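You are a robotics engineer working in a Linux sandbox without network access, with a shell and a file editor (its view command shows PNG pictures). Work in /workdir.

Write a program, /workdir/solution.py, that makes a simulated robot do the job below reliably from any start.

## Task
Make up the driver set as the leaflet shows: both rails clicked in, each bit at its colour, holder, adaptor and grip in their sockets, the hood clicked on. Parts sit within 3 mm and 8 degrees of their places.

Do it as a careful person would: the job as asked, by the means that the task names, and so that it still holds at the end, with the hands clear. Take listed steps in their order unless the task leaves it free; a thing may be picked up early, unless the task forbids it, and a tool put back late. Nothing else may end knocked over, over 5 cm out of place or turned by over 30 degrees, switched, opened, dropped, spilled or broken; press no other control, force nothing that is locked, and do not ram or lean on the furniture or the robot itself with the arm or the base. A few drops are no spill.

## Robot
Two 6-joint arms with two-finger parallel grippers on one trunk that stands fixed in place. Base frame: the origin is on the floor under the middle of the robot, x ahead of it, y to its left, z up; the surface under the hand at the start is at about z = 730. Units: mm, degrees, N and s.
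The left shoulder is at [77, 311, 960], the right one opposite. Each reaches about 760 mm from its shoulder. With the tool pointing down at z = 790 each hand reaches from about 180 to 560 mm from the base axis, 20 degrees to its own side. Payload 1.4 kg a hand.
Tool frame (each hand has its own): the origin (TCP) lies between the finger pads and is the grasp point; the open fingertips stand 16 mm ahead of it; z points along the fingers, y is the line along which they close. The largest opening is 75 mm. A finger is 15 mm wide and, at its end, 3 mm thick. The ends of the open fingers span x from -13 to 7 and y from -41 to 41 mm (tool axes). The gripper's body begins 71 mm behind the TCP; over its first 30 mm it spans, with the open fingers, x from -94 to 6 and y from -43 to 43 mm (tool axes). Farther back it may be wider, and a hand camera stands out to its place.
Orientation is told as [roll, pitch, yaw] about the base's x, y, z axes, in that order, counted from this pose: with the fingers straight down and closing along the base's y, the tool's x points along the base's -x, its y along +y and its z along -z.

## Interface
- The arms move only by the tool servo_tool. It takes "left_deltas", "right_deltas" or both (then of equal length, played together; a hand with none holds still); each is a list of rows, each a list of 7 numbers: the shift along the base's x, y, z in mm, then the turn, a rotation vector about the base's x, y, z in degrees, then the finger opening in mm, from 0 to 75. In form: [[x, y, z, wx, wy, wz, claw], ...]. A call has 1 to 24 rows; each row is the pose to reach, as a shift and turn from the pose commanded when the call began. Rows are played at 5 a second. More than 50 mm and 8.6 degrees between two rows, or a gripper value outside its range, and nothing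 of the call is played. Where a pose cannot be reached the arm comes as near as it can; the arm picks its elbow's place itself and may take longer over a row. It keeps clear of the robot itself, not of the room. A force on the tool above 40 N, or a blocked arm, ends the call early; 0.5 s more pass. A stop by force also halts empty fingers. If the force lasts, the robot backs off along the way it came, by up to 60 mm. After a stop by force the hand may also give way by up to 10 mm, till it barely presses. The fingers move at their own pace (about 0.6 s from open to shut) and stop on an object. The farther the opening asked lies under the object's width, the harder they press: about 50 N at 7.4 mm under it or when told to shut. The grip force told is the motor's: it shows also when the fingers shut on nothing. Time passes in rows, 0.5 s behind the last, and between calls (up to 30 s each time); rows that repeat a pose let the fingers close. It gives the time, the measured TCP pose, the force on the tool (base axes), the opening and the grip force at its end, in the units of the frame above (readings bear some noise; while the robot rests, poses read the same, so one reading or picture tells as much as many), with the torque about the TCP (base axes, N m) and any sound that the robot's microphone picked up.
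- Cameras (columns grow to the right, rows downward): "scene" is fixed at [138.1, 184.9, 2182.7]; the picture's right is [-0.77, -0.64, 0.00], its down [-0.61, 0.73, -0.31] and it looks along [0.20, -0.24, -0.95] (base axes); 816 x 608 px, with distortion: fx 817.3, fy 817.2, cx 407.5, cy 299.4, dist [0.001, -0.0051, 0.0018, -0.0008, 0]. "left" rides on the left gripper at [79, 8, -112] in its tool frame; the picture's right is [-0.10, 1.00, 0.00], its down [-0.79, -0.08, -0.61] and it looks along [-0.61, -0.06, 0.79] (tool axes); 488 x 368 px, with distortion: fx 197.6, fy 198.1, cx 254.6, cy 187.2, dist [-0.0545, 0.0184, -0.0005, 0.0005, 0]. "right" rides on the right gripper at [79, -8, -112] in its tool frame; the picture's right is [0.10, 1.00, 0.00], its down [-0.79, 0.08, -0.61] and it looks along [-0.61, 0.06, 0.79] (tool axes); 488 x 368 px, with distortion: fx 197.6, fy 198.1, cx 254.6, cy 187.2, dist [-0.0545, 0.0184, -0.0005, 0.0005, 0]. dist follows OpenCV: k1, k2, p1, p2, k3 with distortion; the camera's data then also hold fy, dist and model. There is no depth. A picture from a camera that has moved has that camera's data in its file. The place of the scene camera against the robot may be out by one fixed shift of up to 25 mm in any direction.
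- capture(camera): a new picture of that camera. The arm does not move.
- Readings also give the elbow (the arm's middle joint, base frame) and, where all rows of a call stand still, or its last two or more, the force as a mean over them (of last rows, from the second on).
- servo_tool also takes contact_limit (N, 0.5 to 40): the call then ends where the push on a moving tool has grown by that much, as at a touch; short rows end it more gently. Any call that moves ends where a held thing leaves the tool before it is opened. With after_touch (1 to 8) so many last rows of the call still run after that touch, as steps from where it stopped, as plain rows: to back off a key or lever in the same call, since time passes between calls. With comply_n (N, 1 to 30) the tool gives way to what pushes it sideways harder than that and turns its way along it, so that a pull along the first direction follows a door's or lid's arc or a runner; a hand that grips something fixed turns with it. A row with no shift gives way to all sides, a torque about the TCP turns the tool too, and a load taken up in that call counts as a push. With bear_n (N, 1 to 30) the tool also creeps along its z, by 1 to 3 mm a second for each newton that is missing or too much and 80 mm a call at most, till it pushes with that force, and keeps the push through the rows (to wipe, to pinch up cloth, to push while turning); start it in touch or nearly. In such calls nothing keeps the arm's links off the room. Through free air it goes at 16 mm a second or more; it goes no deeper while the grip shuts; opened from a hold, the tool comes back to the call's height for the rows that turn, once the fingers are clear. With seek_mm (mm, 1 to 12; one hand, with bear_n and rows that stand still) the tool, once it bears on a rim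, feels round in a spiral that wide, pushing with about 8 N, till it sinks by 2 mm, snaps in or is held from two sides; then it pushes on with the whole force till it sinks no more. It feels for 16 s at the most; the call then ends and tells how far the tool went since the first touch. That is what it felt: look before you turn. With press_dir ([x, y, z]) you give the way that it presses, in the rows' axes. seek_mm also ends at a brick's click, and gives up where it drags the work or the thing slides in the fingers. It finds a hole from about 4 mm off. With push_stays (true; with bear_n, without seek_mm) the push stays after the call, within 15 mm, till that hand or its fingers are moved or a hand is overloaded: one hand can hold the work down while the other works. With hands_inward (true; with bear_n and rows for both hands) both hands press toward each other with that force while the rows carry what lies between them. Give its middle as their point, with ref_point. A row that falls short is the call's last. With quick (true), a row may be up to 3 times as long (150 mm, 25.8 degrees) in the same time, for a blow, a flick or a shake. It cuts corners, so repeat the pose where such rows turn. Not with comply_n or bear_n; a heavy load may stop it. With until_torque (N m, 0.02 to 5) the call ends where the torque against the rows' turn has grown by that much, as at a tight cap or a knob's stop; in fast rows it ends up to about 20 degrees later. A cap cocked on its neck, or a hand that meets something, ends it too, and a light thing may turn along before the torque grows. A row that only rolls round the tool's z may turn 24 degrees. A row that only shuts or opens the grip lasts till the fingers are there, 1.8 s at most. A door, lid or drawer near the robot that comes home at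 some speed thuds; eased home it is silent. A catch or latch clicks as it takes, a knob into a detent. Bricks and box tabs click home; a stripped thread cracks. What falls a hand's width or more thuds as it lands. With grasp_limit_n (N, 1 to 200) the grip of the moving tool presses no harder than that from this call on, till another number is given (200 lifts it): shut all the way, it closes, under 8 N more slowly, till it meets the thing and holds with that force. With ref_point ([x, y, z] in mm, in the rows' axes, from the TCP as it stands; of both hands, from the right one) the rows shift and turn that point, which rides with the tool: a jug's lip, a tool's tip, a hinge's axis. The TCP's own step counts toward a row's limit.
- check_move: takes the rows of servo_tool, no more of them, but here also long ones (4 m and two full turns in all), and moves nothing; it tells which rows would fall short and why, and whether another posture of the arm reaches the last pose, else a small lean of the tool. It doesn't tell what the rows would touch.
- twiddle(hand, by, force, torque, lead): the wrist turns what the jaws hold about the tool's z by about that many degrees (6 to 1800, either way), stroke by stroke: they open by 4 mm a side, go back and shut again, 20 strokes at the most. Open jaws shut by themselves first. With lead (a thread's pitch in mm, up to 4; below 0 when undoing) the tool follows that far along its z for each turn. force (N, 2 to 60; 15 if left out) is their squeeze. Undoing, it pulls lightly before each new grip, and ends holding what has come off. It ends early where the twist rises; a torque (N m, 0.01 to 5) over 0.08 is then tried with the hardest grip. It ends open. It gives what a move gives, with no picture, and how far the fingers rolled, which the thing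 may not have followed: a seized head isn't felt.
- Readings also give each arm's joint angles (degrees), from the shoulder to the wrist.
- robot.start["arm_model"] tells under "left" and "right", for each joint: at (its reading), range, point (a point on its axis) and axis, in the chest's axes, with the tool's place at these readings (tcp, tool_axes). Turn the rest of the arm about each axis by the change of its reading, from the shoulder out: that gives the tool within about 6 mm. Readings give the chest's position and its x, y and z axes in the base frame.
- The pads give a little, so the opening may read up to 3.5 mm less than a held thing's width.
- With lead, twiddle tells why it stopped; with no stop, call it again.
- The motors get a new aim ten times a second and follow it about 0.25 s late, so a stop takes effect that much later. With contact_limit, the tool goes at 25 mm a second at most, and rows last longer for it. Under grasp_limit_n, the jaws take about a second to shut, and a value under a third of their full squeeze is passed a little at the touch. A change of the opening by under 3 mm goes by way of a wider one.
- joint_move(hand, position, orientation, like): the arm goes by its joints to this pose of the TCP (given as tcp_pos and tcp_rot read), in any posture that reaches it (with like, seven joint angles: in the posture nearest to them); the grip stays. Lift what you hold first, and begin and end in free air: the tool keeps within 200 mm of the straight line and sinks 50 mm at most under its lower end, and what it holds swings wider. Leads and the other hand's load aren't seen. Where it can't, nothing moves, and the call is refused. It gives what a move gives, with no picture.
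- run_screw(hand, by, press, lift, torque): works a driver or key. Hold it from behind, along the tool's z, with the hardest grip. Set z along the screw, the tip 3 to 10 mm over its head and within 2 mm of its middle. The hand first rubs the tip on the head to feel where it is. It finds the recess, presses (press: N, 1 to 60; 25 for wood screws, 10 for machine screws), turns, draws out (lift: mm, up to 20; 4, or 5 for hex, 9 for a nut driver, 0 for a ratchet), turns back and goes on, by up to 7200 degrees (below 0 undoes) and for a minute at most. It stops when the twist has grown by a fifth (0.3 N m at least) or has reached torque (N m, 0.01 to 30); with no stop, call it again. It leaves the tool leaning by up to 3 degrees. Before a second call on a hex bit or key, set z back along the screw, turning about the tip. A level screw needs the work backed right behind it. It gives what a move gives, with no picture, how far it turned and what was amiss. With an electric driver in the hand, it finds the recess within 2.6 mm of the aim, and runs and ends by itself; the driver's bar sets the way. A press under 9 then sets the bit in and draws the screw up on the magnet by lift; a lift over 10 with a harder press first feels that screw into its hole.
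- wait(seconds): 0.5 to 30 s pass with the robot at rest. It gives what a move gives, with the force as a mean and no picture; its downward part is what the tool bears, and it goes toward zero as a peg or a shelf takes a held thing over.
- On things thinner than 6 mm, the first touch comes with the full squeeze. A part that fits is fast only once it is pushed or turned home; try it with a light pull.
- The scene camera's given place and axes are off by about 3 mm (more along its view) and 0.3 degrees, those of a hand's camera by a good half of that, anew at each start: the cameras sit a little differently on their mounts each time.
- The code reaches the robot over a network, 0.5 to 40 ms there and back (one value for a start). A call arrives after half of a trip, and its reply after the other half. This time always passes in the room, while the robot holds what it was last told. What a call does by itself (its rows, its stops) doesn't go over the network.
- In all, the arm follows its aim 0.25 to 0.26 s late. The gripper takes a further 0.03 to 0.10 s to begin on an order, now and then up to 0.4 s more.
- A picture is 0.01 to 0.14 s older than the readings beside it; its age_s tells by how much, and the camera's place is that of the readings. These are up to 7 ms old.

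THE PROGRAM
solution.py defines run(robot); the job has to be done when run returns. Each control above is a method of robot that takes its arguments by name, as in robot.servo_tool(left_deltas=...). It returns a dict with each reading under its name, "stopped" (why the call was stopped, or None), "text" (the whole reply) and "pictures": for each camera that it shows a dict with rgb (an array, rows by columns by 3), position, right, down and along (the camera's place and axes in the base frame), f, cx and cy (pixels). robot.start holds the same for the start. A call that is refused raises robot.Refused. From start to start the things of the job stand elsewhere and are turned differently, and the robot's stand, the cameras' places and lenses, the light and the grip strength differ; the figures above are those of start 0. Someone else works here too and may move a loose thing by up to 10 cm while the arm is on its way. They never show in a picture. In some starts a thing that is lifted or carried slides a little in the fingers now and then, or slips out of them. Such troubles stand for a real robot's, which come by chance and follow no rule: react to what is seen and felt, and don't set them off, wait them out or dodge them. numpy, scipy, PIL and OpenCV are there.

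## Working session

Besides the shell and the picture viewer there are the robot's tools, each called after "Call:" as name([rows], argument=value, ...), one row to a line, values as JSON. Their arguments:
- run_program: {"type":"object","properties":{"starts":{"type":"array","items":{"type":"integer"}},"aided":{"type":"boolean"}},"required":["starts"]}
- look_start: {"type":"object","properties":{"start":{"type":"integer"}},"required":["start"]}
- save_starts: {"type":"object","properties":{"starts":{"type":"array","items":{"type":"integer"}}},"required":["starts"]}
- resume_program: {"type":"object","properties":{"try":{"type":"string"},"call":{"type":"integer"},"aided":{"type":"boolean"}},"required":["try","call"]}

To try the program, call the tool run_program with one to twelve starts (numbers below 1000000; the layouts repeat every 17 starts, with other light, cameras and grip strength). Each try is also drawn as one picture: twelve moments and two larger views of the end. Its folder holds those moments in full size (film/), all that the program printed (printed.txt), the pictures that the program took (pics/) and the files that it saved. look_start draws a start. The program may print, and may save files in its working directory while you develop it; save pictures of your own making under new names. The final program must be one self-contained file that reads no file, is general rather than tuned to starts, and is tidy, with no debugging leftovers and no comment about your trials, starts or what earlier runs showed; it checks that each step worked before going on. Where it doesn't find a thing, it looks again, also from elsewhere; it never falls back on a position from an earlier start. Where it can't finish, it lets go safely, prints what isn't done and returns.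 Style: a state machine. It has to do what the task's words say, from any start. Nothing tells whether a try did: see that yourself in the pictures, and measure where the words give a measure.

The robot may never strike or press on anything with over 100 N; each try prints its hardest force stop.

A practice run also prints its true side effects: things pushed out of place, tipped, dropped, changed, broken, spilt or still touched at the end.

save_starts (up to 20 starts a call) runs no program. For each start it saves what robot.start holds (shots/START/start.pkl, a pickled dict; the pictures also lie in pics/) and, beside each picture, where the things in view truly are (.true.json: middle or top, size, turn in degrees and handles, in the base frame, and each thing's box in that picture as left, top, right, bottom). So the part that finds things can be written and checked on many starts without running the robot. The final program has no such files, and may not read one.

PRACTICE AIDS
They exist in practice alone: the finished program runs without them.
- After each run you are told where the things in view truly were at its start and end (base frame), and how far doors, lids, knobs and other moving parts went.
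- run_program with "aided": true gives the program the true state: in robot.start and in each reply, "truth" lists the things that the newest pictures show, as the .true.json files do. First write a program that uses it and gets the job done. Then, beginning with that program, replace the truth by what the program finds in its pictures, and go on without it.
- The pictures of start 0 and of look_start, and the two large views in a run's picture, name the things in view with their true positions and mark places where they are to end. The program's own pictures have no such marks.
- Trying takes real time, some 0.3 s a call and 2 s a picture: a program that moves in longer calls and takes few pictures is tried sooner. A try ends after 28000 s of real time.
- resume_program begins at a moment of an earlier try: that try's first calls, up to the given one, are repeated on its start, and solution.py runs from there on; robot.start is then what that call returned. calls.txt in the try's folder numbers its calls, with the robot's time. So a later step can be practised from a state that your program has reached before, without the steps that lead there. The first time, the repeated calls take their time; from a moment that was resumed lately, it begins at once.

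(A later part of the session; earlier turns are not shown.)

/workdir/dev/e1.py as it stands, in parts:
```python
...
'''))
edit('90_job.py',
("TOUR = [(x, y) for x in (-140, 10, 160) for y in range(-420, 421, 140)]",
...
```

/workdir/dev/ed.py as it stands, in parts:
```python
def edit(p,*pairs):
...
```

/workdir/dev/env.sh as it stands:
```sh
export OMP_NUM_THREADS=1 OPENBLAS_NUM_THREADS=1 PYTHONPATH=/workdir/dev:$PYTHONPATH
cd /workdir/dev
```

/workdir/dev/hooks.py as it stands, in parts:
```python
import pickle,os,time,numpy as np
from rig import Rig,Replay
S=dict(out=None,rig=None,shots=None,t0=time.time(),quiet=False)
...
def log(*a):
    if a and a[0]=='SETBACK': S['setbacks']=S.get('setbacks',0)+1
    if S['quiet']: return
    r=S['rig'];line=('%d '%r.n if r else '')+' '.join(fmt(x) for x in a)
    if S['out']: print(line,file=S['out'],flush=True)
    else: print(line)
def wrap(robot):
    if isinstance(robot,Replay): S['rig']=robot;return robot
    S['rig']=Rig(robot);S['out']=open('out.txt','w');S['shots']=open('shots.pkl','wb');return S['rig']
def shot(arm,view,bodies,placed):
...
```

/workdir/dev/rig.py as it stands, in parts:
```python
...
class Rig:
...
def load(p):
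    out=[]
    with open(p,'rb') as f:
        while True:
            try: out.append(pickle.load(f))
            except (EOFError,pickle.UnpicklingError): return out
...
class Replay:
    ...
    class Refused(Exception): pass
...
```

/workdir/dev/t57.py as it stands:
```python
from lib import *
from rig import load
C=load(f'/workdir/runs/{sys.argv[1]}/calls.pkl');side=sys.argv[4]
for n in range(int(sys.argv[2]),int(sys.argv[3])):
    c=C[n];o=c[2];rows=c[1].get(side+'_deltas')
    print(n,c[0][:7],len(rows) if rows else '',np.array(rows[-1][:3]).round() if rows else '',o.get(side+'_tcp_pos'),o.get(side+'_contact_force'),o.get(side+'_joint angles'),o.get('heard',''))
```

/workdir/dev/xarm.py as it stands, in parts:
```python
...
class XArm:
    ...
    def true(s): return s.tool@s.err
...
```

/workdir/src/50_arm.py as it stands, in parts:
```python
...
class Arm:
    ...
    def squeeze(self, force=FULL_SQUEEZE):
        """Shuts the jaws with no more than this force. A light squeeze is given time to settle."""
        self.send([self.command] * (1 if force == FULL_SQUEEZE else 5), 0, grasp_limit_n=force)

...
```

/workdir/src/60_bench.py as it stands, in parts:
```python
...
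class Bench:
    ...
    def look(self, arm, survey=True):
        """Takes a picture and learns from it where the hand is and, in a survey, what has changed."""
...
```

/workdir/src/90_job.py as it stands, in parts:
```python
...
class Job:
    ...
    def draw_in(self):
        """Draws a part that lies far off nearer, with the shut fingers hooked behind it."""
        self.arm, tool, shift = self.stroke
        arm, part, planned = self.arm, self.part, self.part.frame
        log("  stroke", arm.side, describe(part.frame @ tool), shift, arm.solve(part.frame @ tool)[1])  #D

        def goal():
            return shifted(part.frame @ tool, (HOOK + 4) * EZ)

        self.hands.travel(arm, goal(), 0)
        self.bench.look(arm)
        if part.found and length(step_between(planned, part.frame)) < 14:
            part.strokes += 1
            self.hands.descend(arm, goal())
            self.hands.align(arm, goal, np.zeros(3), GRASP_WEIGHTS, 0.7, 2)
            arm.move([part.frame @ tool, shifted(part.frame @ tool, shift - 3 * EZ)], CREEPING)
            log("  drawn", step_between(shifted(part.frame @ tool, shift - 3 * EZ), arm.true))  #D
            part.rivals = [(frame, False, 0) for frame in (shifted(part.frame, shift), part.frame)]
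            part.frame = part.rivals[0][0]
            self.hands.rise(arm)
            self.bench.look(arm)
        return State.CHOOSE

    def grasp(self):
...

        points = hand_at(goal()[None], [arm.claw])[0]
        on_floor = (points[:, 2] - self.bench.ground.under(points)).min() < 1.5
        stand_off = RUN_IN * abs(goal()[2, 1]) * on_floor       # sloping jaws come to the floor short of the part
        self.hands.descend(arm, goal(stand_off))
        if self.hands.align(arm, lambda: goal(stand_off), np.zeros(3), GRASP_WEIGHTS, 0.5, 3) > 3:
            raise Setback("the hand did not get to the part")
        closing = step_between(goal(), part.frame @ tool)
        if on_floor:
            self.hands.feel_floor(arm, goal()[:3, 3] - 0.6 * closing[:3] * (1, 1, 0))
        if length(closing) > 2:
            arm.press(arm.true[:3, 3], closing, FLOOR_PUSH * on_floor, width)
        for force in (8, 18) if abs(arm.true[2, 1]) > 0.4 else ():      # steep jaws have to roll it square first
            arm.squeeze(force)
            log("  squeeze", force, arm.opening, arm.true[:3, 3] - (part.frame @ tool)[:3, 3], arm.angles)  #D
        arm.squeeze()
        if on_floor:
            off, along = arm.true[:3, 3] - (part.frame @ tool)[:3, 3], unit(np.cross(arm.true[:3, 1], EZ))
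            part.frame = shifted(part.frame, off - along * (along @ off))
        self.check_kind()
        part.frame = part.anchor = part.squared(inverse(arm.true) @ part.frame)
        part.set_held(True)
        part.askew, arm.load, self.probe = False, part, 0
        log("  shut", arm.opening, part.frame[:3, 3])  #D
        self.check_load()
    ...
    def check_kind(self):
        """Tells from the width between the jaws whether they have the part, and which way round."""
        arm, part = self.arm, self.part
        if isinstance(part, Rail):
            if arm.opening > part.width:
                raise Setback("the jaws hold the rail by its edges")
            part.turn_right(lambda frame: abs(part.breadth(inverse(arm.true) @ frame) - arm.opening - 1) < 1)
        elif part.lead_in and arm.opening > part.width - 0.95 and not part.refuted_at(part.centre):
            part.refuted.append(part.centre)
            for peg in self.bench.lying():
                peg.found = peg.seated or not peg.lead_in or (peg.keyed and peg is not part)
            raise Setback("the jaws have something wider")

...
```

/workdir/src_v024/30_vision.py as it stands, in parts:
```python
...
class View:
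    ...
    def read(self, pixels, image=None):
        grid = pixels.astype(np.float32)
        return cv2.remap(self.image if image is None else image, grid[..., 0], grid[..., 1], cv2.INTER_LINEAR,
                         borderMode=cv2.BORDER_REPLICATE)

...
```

View /workdir/v/a.png

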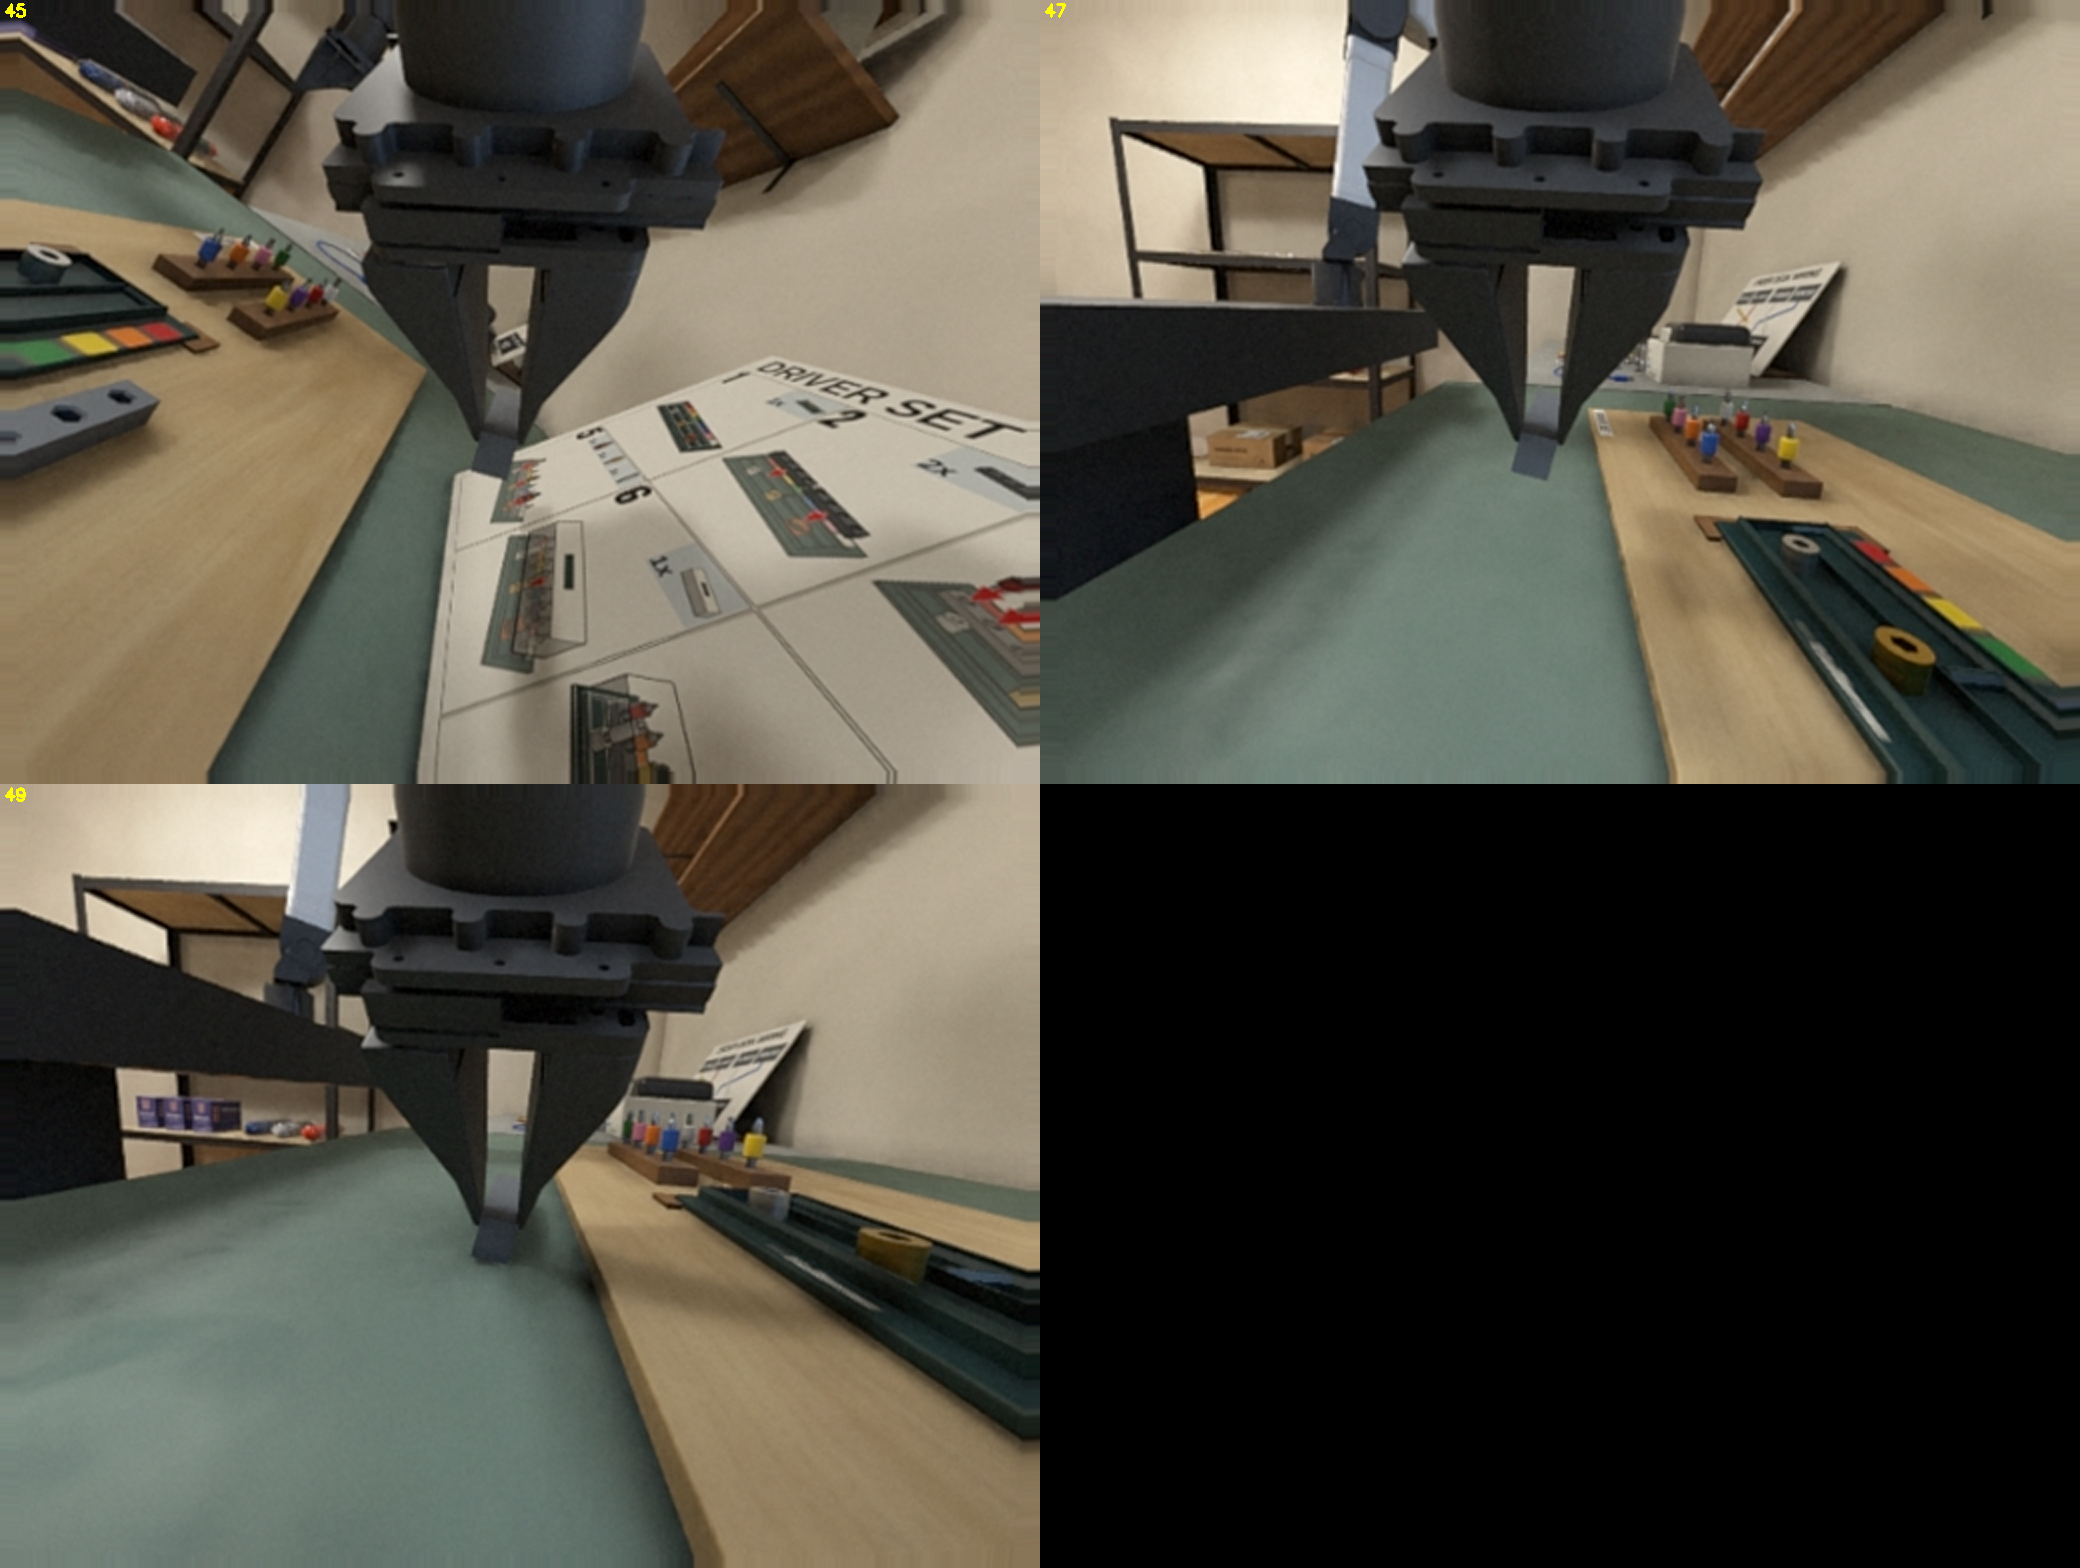

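```bash
. /workdir/dev/env.sh; sed -n 26,45p rig.py; cat ../src/05_dev.py; cat ../build.py; head -5 ../runs/025_start65/calls.txt; sed -n 77,83p ../runs/025_start65/calls.txt | cut -c1-150
```

```text
    def __init__(s,run,stop=10**9): s.C=load(f'/workdir/runs/{run}/calls.pkl');s.start=s.last=s.C[0][2];s.n=0;s.stop=stop
    def __getattr__(s,name):
        if name.startswith('__'): raise AttributeError(name)
        def call(**kw):
            if s.n>=s.stop or s.n+1>=len(s.C): raise Halt('end at %d'%s.n)
            if s.C[s.n+1][0]!=name: raise Halt('diverged at %d: %s, was %s'%(s.n+1,name,s.C[s.n+1][0]))
            s.n+=1;o=s.last=s.C[s.n][2]
            if 'refused' in o: raise s.Refused(o['refused'])
            return o
        return call
import sys; sys.path.insert(0, "/workdir/dev"); from hooks import log, shot, wrap, finish, halt  #D
import glob,sys
text=''.join(open(f).read() for f in sorted(glob.glob('/workdir/src/*.py')))
if 'final' in sys.argv: text=''.join(l for l in text.splitlines(True) if not l.rstrip().endswith('#D'))
open('/workdir/solution.py','w').write(text);compile(text,'solution.py','exec');print(len(text.splitlines()),'lines')
1 0.1 s capture
2 4.1 s servo_tool
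3 7.4 s servo_tool
4 8.9 s servo_tool
5 8.9 s capture
77 187.3 s servo_tool
78 188.6 s servo_tool
79 190.1 s servo_tool
80 191.6 s servo_tool
81 192.9 s servo_tool
82 195.9 s servo_tool
```

```bash
. /workdir/dev/env.sh; cat >> rig.py <<'E'
class Resumed:
    "replays the first n calls of a run, then goes live"
    def __init__(s,robot,run,n): s.robot=robot;s.old=Replay(run);s.k=n;s.start=s.old.start;s.Refused=robot.Refused
    def __getattr__(s,name):
        if name.startswith('__'): raise AttributeError(name)
        def call(**kw):
            if s.old.n<s.k:
                try: return getattr(s.old,name)(**kw)
                except s.old.Refused as e: raise s.Refused(str(e))
            return getattr(s.robot,name)(**kw)
        return call
E
python3 - <<'E'
import re
p='/workdir/dev/hooks.py';t=open(p).read()
t=t.replace("from rig import Rig,Replay","from rig import Rig,Replay,Resumed\nVAR=eval(open('/workdir/dev/var.txt').read())")
t=t.replace("    S['rig']=Rig(robot);","    if robot.start.get('t',0)>1 or 'arm_model' not in robot.start: robot=Resumed(robot,*VAR['resume'])\n    S['rig']=Rig(robot);")
open(p,'w').write(t)
E
sed -i 's/finish, halt  #D/finish, halt, VAR  #D/' ../src/05_dev.py
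cat > e2.py <<'E'
from ed import edit
edit('90_job.py',("for force in (8, 18) if abs(arm.true[2, 1]) > 0.4 else ():","for force in VAR['forces'] if abs(arm.true[2, 1]) > 0.4 else (200,):"),
("""        arm.squeeze()
        if on_floor:""","""        if on_floor:"""),
("            if arm.opening > part.width:","            if arm.opening > part.width + 4:"),
("""        self.bench.look(arm)
        part.misses.pop()""","""        self.bench.look(arm)
        log("  lifted", arm.opening, self.robot.wait(seconds=8)[arm.side + "_opening"])  #D
        self.bench.look(arm)  #D
        part.misses.pop()"""))
E
python3 e2.py; echo "dict(resume=('025_start65',78),forces=(8,18))" > var.txt; echo "dict(setbacks=1,calls=83,real=1500)" > limit.txt; cd ..; python3 build.py
```

```text
2441 lines
```

Call:
resume_program(try="025_start65", call=78, aided=true)

```text
start 65: the program ran to its end; ended at 225 s after 3 calls; force stops 0; side effects: none; picture: runs/026_start65/film.png
truly, at the start (base frame, mm): red collar bit middle [560.0, 130.0, 765.0], turned -90.0 degrees; orange collar bit middle [500.0, 90.0, 765.0], turned -90.0 degrees; yellow collar bit middle [560.0, 50.0, 765.0], turned -90.0 degrees; green collar bit middle [500.0, 170.0, 765.0], turned -90.0 degrees; blue collar bit middle [500.0, 50.0, 765.0], turned -90.0 degrees; purple collar bit middle [560.0, 90.0, 765.0], turned -90.0 degrees; pink collar bit middle [500.0, 130.0, 765.0], turned -90.0 degrees; white collar bit middle [560.0, 170.0, 765.0], turned -90.0 degrees; silver bit holder middle [485.0, -365.0, 767.0], turned -90.0 degrees; gold socket adaptor middle [469.0, -262.0, 762.0], turned -38.0 degrees; stubby grip middle [478.0, -485.0, 765.0], turned -172.0 degrees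; bit rail middle [728.0, -113.0, 738.0], turned -99.0 degrees; bit rail middle [591.0, -157.0, 747.0], turned -91.0 degrees; clear hood middle [609.0, -332.0, 770.0], turned -14.0 degrees; driver case middle [520.0, -130.0, 749.0], turned -90.0 degrees; driver set board middle [560.0, -130.0, 742.0], turned -90.0 degrees
truly, at the end (base frame, mm): red collar bit middle [560.0, 130.0, 765.0], turned -90.0 degrees; orange collar bit middle [500.0, 90.0, 765.0], turned -90.0 degrees; yellow collar bit middle [560.0, 50.0, 765.0], turned -90.0 degrees; green collar bit middle [500.0, 170.0, 765.0], turned -90.0 degrees; blue collar bit middle [500.0, 50.0, 765.0], turned -90.0 degrees; purple collar bit middle [560.0, 90.0, 765.0], turned -90.0 degrees; pink collar bit middle [500.0, 130.0, 765.0], turned -90.0 degrees; white collar bit middle [560.0, 170.0, 765.0], turned -90.0 degrees; silver bit holder middle [485.0, -365.0, 767.0], turned -90.0 degrees; gold socket adaptor middle [469.0, -262.0, 762.0], turned -38.0 degrees; stubby grip middle [478.0, -485.0, 765.0], turned -172.0 degrees; bit rail middle [728.0, -121.0, 738.0], turned -108.0 degrees; bit rail middle [591.0, -157.0, 747.0], turned -91.0 degrees; clear hood middle [609.0, -332.0, 770.0], turned -14.0 degrees; driver set leaflet middle [864.0, -172.0, 863.0], turned -90.0 degrees; driver set board middle [560.0, -130.0, 742.0], turned -90.0 degrees
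Not in place: rail, rail, red bit, orange bit, yellow bit, green bit, blue bit, purple bit, pink bit, white bit, holder, adaptor, grip, hood
```

```bash
cd /workdir; tail -5 runs/026_start65/out.txt; . dev/env.sh; python3 t57.py 026_start65 74 82 right; python3 t57.py 025_start65 81 83 right; python3 -c "
from rig import load
C=load('/workdir/runs/026_start65/calls.pkl');print(C[81][2]['text']);print(C[80][2]['right_finger_force'],C[79][2]['right_finger_force'])"
```

```text
79   squeeze 8 18.20 [0.39 2.6 -4.4] [9.3 86.8 28.1 24.5 61.3 -74.0]
80   squeeze 18 18.00 [-0.13 2.4 -4.0] [9.3 86.4 28.7 24.3 61.3 -74.0]
80   shut 18.00 [-21.2 7.0 33.7]
81 SETBACK stopped in row 14 (right hand): the held thing left the tool; the commanded pose is now the measured one
81 END cpu 53 real 241
74 capture   None None None 
75 servo_t 6 [-22.  -5. -44.] [720.8, -150.2, 743.4] [-10.4, -1.0, 7.1] [9.4, 81.8, 0.0, 37.4, 18.9, 62.2, -74.0] 
76 servo_t 3 [ 1.  0. -1.] [721.9, -149.9, 742.8] [-10.2, -1.4, 7.9] [9.4, 82.4, 0.0, 36.4, 19.2, 62.2, -74.0] 
77 servo_t 5 [ 4. -2. -1.] [699.8, -155.6, 697.0] [2.2, 1.0, 2.7] [9.0, 92.3, 0.0, 21.8, 32.4, 61.5, -74.1] 
78 servo_t 4 [-23.   2. -20.] [722.6, -148.6, 735.7] [-6.3, -1.0, 6.4] [9.2, 86.6, 0.0, 28.8, 23.8, 61.2, -74.0] 
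79 servo_t 5 [0. 0. 0.] [722.5, -148.6, 735.7] [-4.0, -0.6, 8.1] [9.3, 86.8, 0.0, 28.1, 24.5, 61.3, -74.0] 
80 servo_t 5 [0. 0. 0.] [721.9, -148.8, 736.1] [-4.2, -2.0, 7.4] [9.3, 86.4, 0.0, 28.7, 24.3, 61.3, -74.0] 
81 servo_t 14 [ 47.  10. 168.] [726.3, -149.2, 835.9] [4.9, -0.3, 0.2] [9.2, 78.0, 0.0, 23.9, 36.1, 61.4, -73.8] 
81 servo_t 1 [0. 0. 0.] [721.1, -148.2, 738.9] [-3.0, -1.6, 9.6] [9.2, 86.4, 0.0, 28.0, 25.3, 60.7, -73.6] 
82 servo_t 14 [ 46.  10. 167.] [723.2, -148.6, 830.4] [0.2, 0.3, 0.7] [9.1, 78.0, 0.0, 24.9, 36.0, 60.7, -73.7] 
t: 224.8
left_tcp_pos: [298.5, 421.1, 951.0]
left_tcp_rot: [0.0, 1.6, 28.0]
left_contact_force: [0.7, -0.5, -1.2]
left_moment: [-0.01, 0.02, 0.02]
left_opening: 75.0
left_finger_force: 0.0
left_joint angles: [-27.1, 10.4, 0.0, 100.1, 71.1, 90.0, 1.0]
left_elbow: [119.9, 331.0, 1219.9]
right_tcp_pos: [726.3, -149.2, 835.9]
right_tcp_rot: [-39.7, -31.9, 106.0]
right_contact_force: [4.9, -0.3, 0.2]
right_moment: [0.0, 0.08, 0.05]
right_opening: 0.0
right_finger_force: 16.1
right_joint angles: [9.2, 78.0, 0.0, 23.9, 36.1, 61.4, -73.8]
right_elbow: [335.1, -256.0, 1015.0]
right joints allow a turn about the tool's z of: [0.0, -40.0]
chest position: [0.1, 0.0, 959.8]
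chest axes: [[1.0, 0.0, 0.0], [0.0, 1.0, 0.0], [0.0, 0.0, 1.0]]
stopped in row 14 (right hand): the held thing left the tool; the commanded pose is now the measured one
15.5 11.3
```

```bash
. /workdir/dev/env.sh; python3 -c "
from rig import load
import numpy as np
np.set_printoptions(precision=1,suppress=True)
C=load('/workdir/runs/025_start65/calls.pkl')
for n in (76,77,78):
    print(np.array(C[n][1]['right_deltas']));print(' '.join(l for l in C[n][2]['text'].split('\n') if not l.startswith(('left','chest'))))
"; python3 t57.py 025_start14 37 45 right;python3 t57.py 025_start48 34 42 right
```

```text
[[ 0.8  0.1 -1.4  0.  -0.2 -0.  32.3]
 [ 0.8  0.1 -1.4  0.  -0.2 -0.  32.3]
 [ 0.8  0.1 -1.4  0.  -0.2 -0.  32.3]]
t: 185.8 right_tcp_pos: [721.9, -149.9, 742.8] right_tcp_rot: [-39.9, -31.2, 105.8] right_contact_force: [-10.2, -1.4, 7.9] right_moment: [-0.02, 0.04, 0.02] right_opening: 32.5 right_finger_force: 0.1 right_joint angles: [9.4, 82.4, 0.0, 36.4, 19.2, 62.2, -74.0] right_elbow: [337.9, -253.9, 995.1] right joints allow a turn about the tool's z of: [10.0, -40.0]
[[-3.6 -1.2 -2.7 -0.   1.9  0.7 32.3]
 [-1.2 -2.  -2.8  0.   1.9  0.7 32.3]
 [ 4.  -2.4 -1.1  0.2  1.   0.7 32.3]
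 [ 4.  -2.4 -1.1  0.2  1.   0.7 32.3]
 [ 4.  -2.4 -1.1  0.2  1.   0.7 32.3]]
t: 187.3 right_tcp_pos: [699.8, -155.6, 697.0] right_tcp_rot: [-29.9, -32.3, 100.7] right_contact_force: [2.2, 1.0, 2.7] right_moment: [-0.04, 0.07, 0.01] right_opening: 32.8 right_finger_force: 0.1 right_joint angles: [9.0, 92.3, 0.0, 21.8, 32.4, 61.5, -74.1] right_elbow: [340.0, -254.8, 949.0] right joints allow a turn about the tool's z of: [0.0, -40.0]
[[-18.6   2.8 -17.5  -0.8   4.6  -0.3  32.3]
 [-23.8   1.6 -20.7  -1.1   5.6  -0.9  25.8]
 [-22.6   1.6 -19.9  -1.1   5.3  -0.9  19.3]
 [-22.6   1.6 -19.9  -1.1   5.3  -0.9  19.3]]
t: 188.6 right_tcp_pos: [722.6, -148.6, 735.7] right_tcp_rot: [-38.6, -32.1, 105.7] right_contact_force: [-6.3, -1.0, 6.4] right_moment: [0.13, -0.09, 0.0] right_opening: 19.0 right_finger_force: 0.0 right_joint angles: [9.2, 86.6, 0.0, 28.8, 23.8, 61.2, -74.0] right_elbow: [340.1, -254.9, 976.1] right joints allow a turn about the tool's z of: [0.0, -40.0]
37 servo_t 5 [-21.  -5. -43.] [721.0, -151.5, 742.9] [-7.9, -0.6, 6.9] [8.9, 81.8, 0.0, 37.7, 18.4, 60.9, -74.3] 
38 servo_t 3 [ 1.  0. -2.] [722.1, -151.1, 742.1] [-9.0, -0.3, 7.5] [9.0, 82.3, 0.0, 37.0, 18.3, 60.9, -74.3] 
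39 servo_t 5 [ 5. -3. -2.] [711.1, -155.0, 713.5] [1.2, 0.4, 3.5] [8.7, 90.2, 0.0, 24.1, 29.1, 60.5, -74.4] 
40 servo_t 5 [-13.   2.  -4.] [720.7, -150.5, 736.3] [-7.5, -1.6, 5.2] [8.9, 84.6, 0.0, 33.1, 21.3, 60.1, -74.3] 
41 servo_t 5 [0. 0. 0.] [720.3, -150.4, 736.9] [-6.2, -1.6, 6.2] [8.9, 84.5, 0.0, 32.8, 21.8, 60.4, -74.2] 
42 servo_t 5 [0. 0. 0.] [719.8, -150.7, 737.1] [-4.7, -1.1, 7.0] [8.9, 84.1, 0.0, 33.7, 21.4, 60.4, -74.2] 
43 servo_t 1 [0. 0. 0.] [719.6, -150.1, 739.2] [-5.5, -1.8, 9.2] [8.9, 84.6, 0.0, 31.8, 23.1, 60.1, -74.0] 
44 servo_t 13 [ 37.   9. 153.] [722.2, -150.1, 840.4] [0.2, -0.6, 0.2] [8.9, 76.3, 0.0, 26.1, 36.4, 60.2, -74.0] 
34 servo_t 6 [-23.  -5. -44.] [720.9, -150.8, 743.0] [-7.5, -1.1, 6.8] [9.6, 81.9, 0.0, 37.0, 19.3, 63.3, -73.4] 
35 servo_t 3 [ 0.  0. -2.] [721.7, -150.3, 742.6] [-10.9, -1.1, 7.0] [9.6, 82.2, 0.0, 36.5, 19.3, 63.3, -73.3] 
36 servo_t 5 [ 4. -1. -1.] [717.6, -152.8, 724.9] [3.2, 0.4, 6.3] [9.3, 89.3, 0.0, 24.2, 28.1, 62.5, -73.4] 
37 servo_t 5 [-6.  4.  5.] [723.6, -148.9, 741.6] [-1.8, -1.0, 3.4] [9.5, 84.2, 0.0, 32.6, 21.5, 62.4, -73.4] 
38 servo_t 5 [0. 0. 0.] [720.8, -149.4, 737.2] [-5.7, -0.5, 4.9] [9.5, 84.3, 0.0, 32.9, 21.8, 62.4, -73.3] 
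39 servo_t 5 [0. 0. 0.] [720.3, -149.5, 737.5] [-5.1, -1.1, 5.6] [9.5, 83.9, 0.0, 33.6, 21.4, 62.4, -73.3] 
40 servo_t 1 [0. 0. 0.] [719.9, -148.6, 740.7] [-5.8, -1.9, 7.3] [9.5, 84.1, 0.0, 32.3, 22.8, 62.2, -72.9] 
41 servo_t 13 [ 31.   8. 144.] [727.1, -149.2, 844.0] [4.3, 0.9, 0.7] [9.4, 76.4, 0.0, 25.6, 35.2, 62.4, -73.0] 
```

```bash
cd /workdir; ls; wc -l src/*.py; cat dev/limit.txt dev/var.txt; ls dev | head -100
```

```text
build.py
dev
pics
runs
shots
solution.py
src
src_v016
src_v021
src_v022
src_v023
src_v024
start0
v
     1 src/05_dev.py
    94 src/10_geom.py
   104 src/20_solid.py
   116 src/25_parts.py
   298 src/30_vision.py
    99 src/32_relief.py
   222 src/34_kinds.py
   271 src/36_finder.py
    82 src/40_chain.py
   253 src/50_arm.py
   236 src/60_bench.py
   164 src/70_plan.py
   103 src/80_hands.py
   398 src/90_job.py
  2441 total
dict(setbacks=1,calls=83,real=1500)
dict(resume=('025_start65',78),forces=(8,18))
__pycache__
arm_old.py
base0.py
both.sh
bundle.py
calls.py
chain_old.py
ds.py
e1.py
e2.py
ed.py
env.sh
fake.py
hooks.py
kin.py
lib.py
limit.txt
mont.py
ov.py
plot.py
pmodel.py
rig.py
show.py
show.sh
t1.py
t10.py
t11.py
t12.py
t13.py
t14.py
t15.py
t16.py
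t17.py
t18.py
t19.py
t2.py
t20.py
t21.py
t22.py
t23.py
t24.py
t25.py
t26.py
t27.py
t28.py
t29.py
t3.py
t30.py
t31.py
t32.py
t33.py
t34.py
t35.py
t36.py
t37.py
t38.py
t39.py
t4.py
t40.py
t41.py
t42.py
t43.py
t44.py
t45.py
t46.py
t47.py
t48.py
t49.py
t5.py
t50.py
t51.py
t52.py
t53.py
t54.py
t55.py
t56.py
t57.py
t58.py
t59.py
t6.py
t60.py
t61.py
t62.py
t63.py
t7.py
t8.py
t9.py
top.py
var.txt
x2.py
x3.py
x4.py
xarm.py
```

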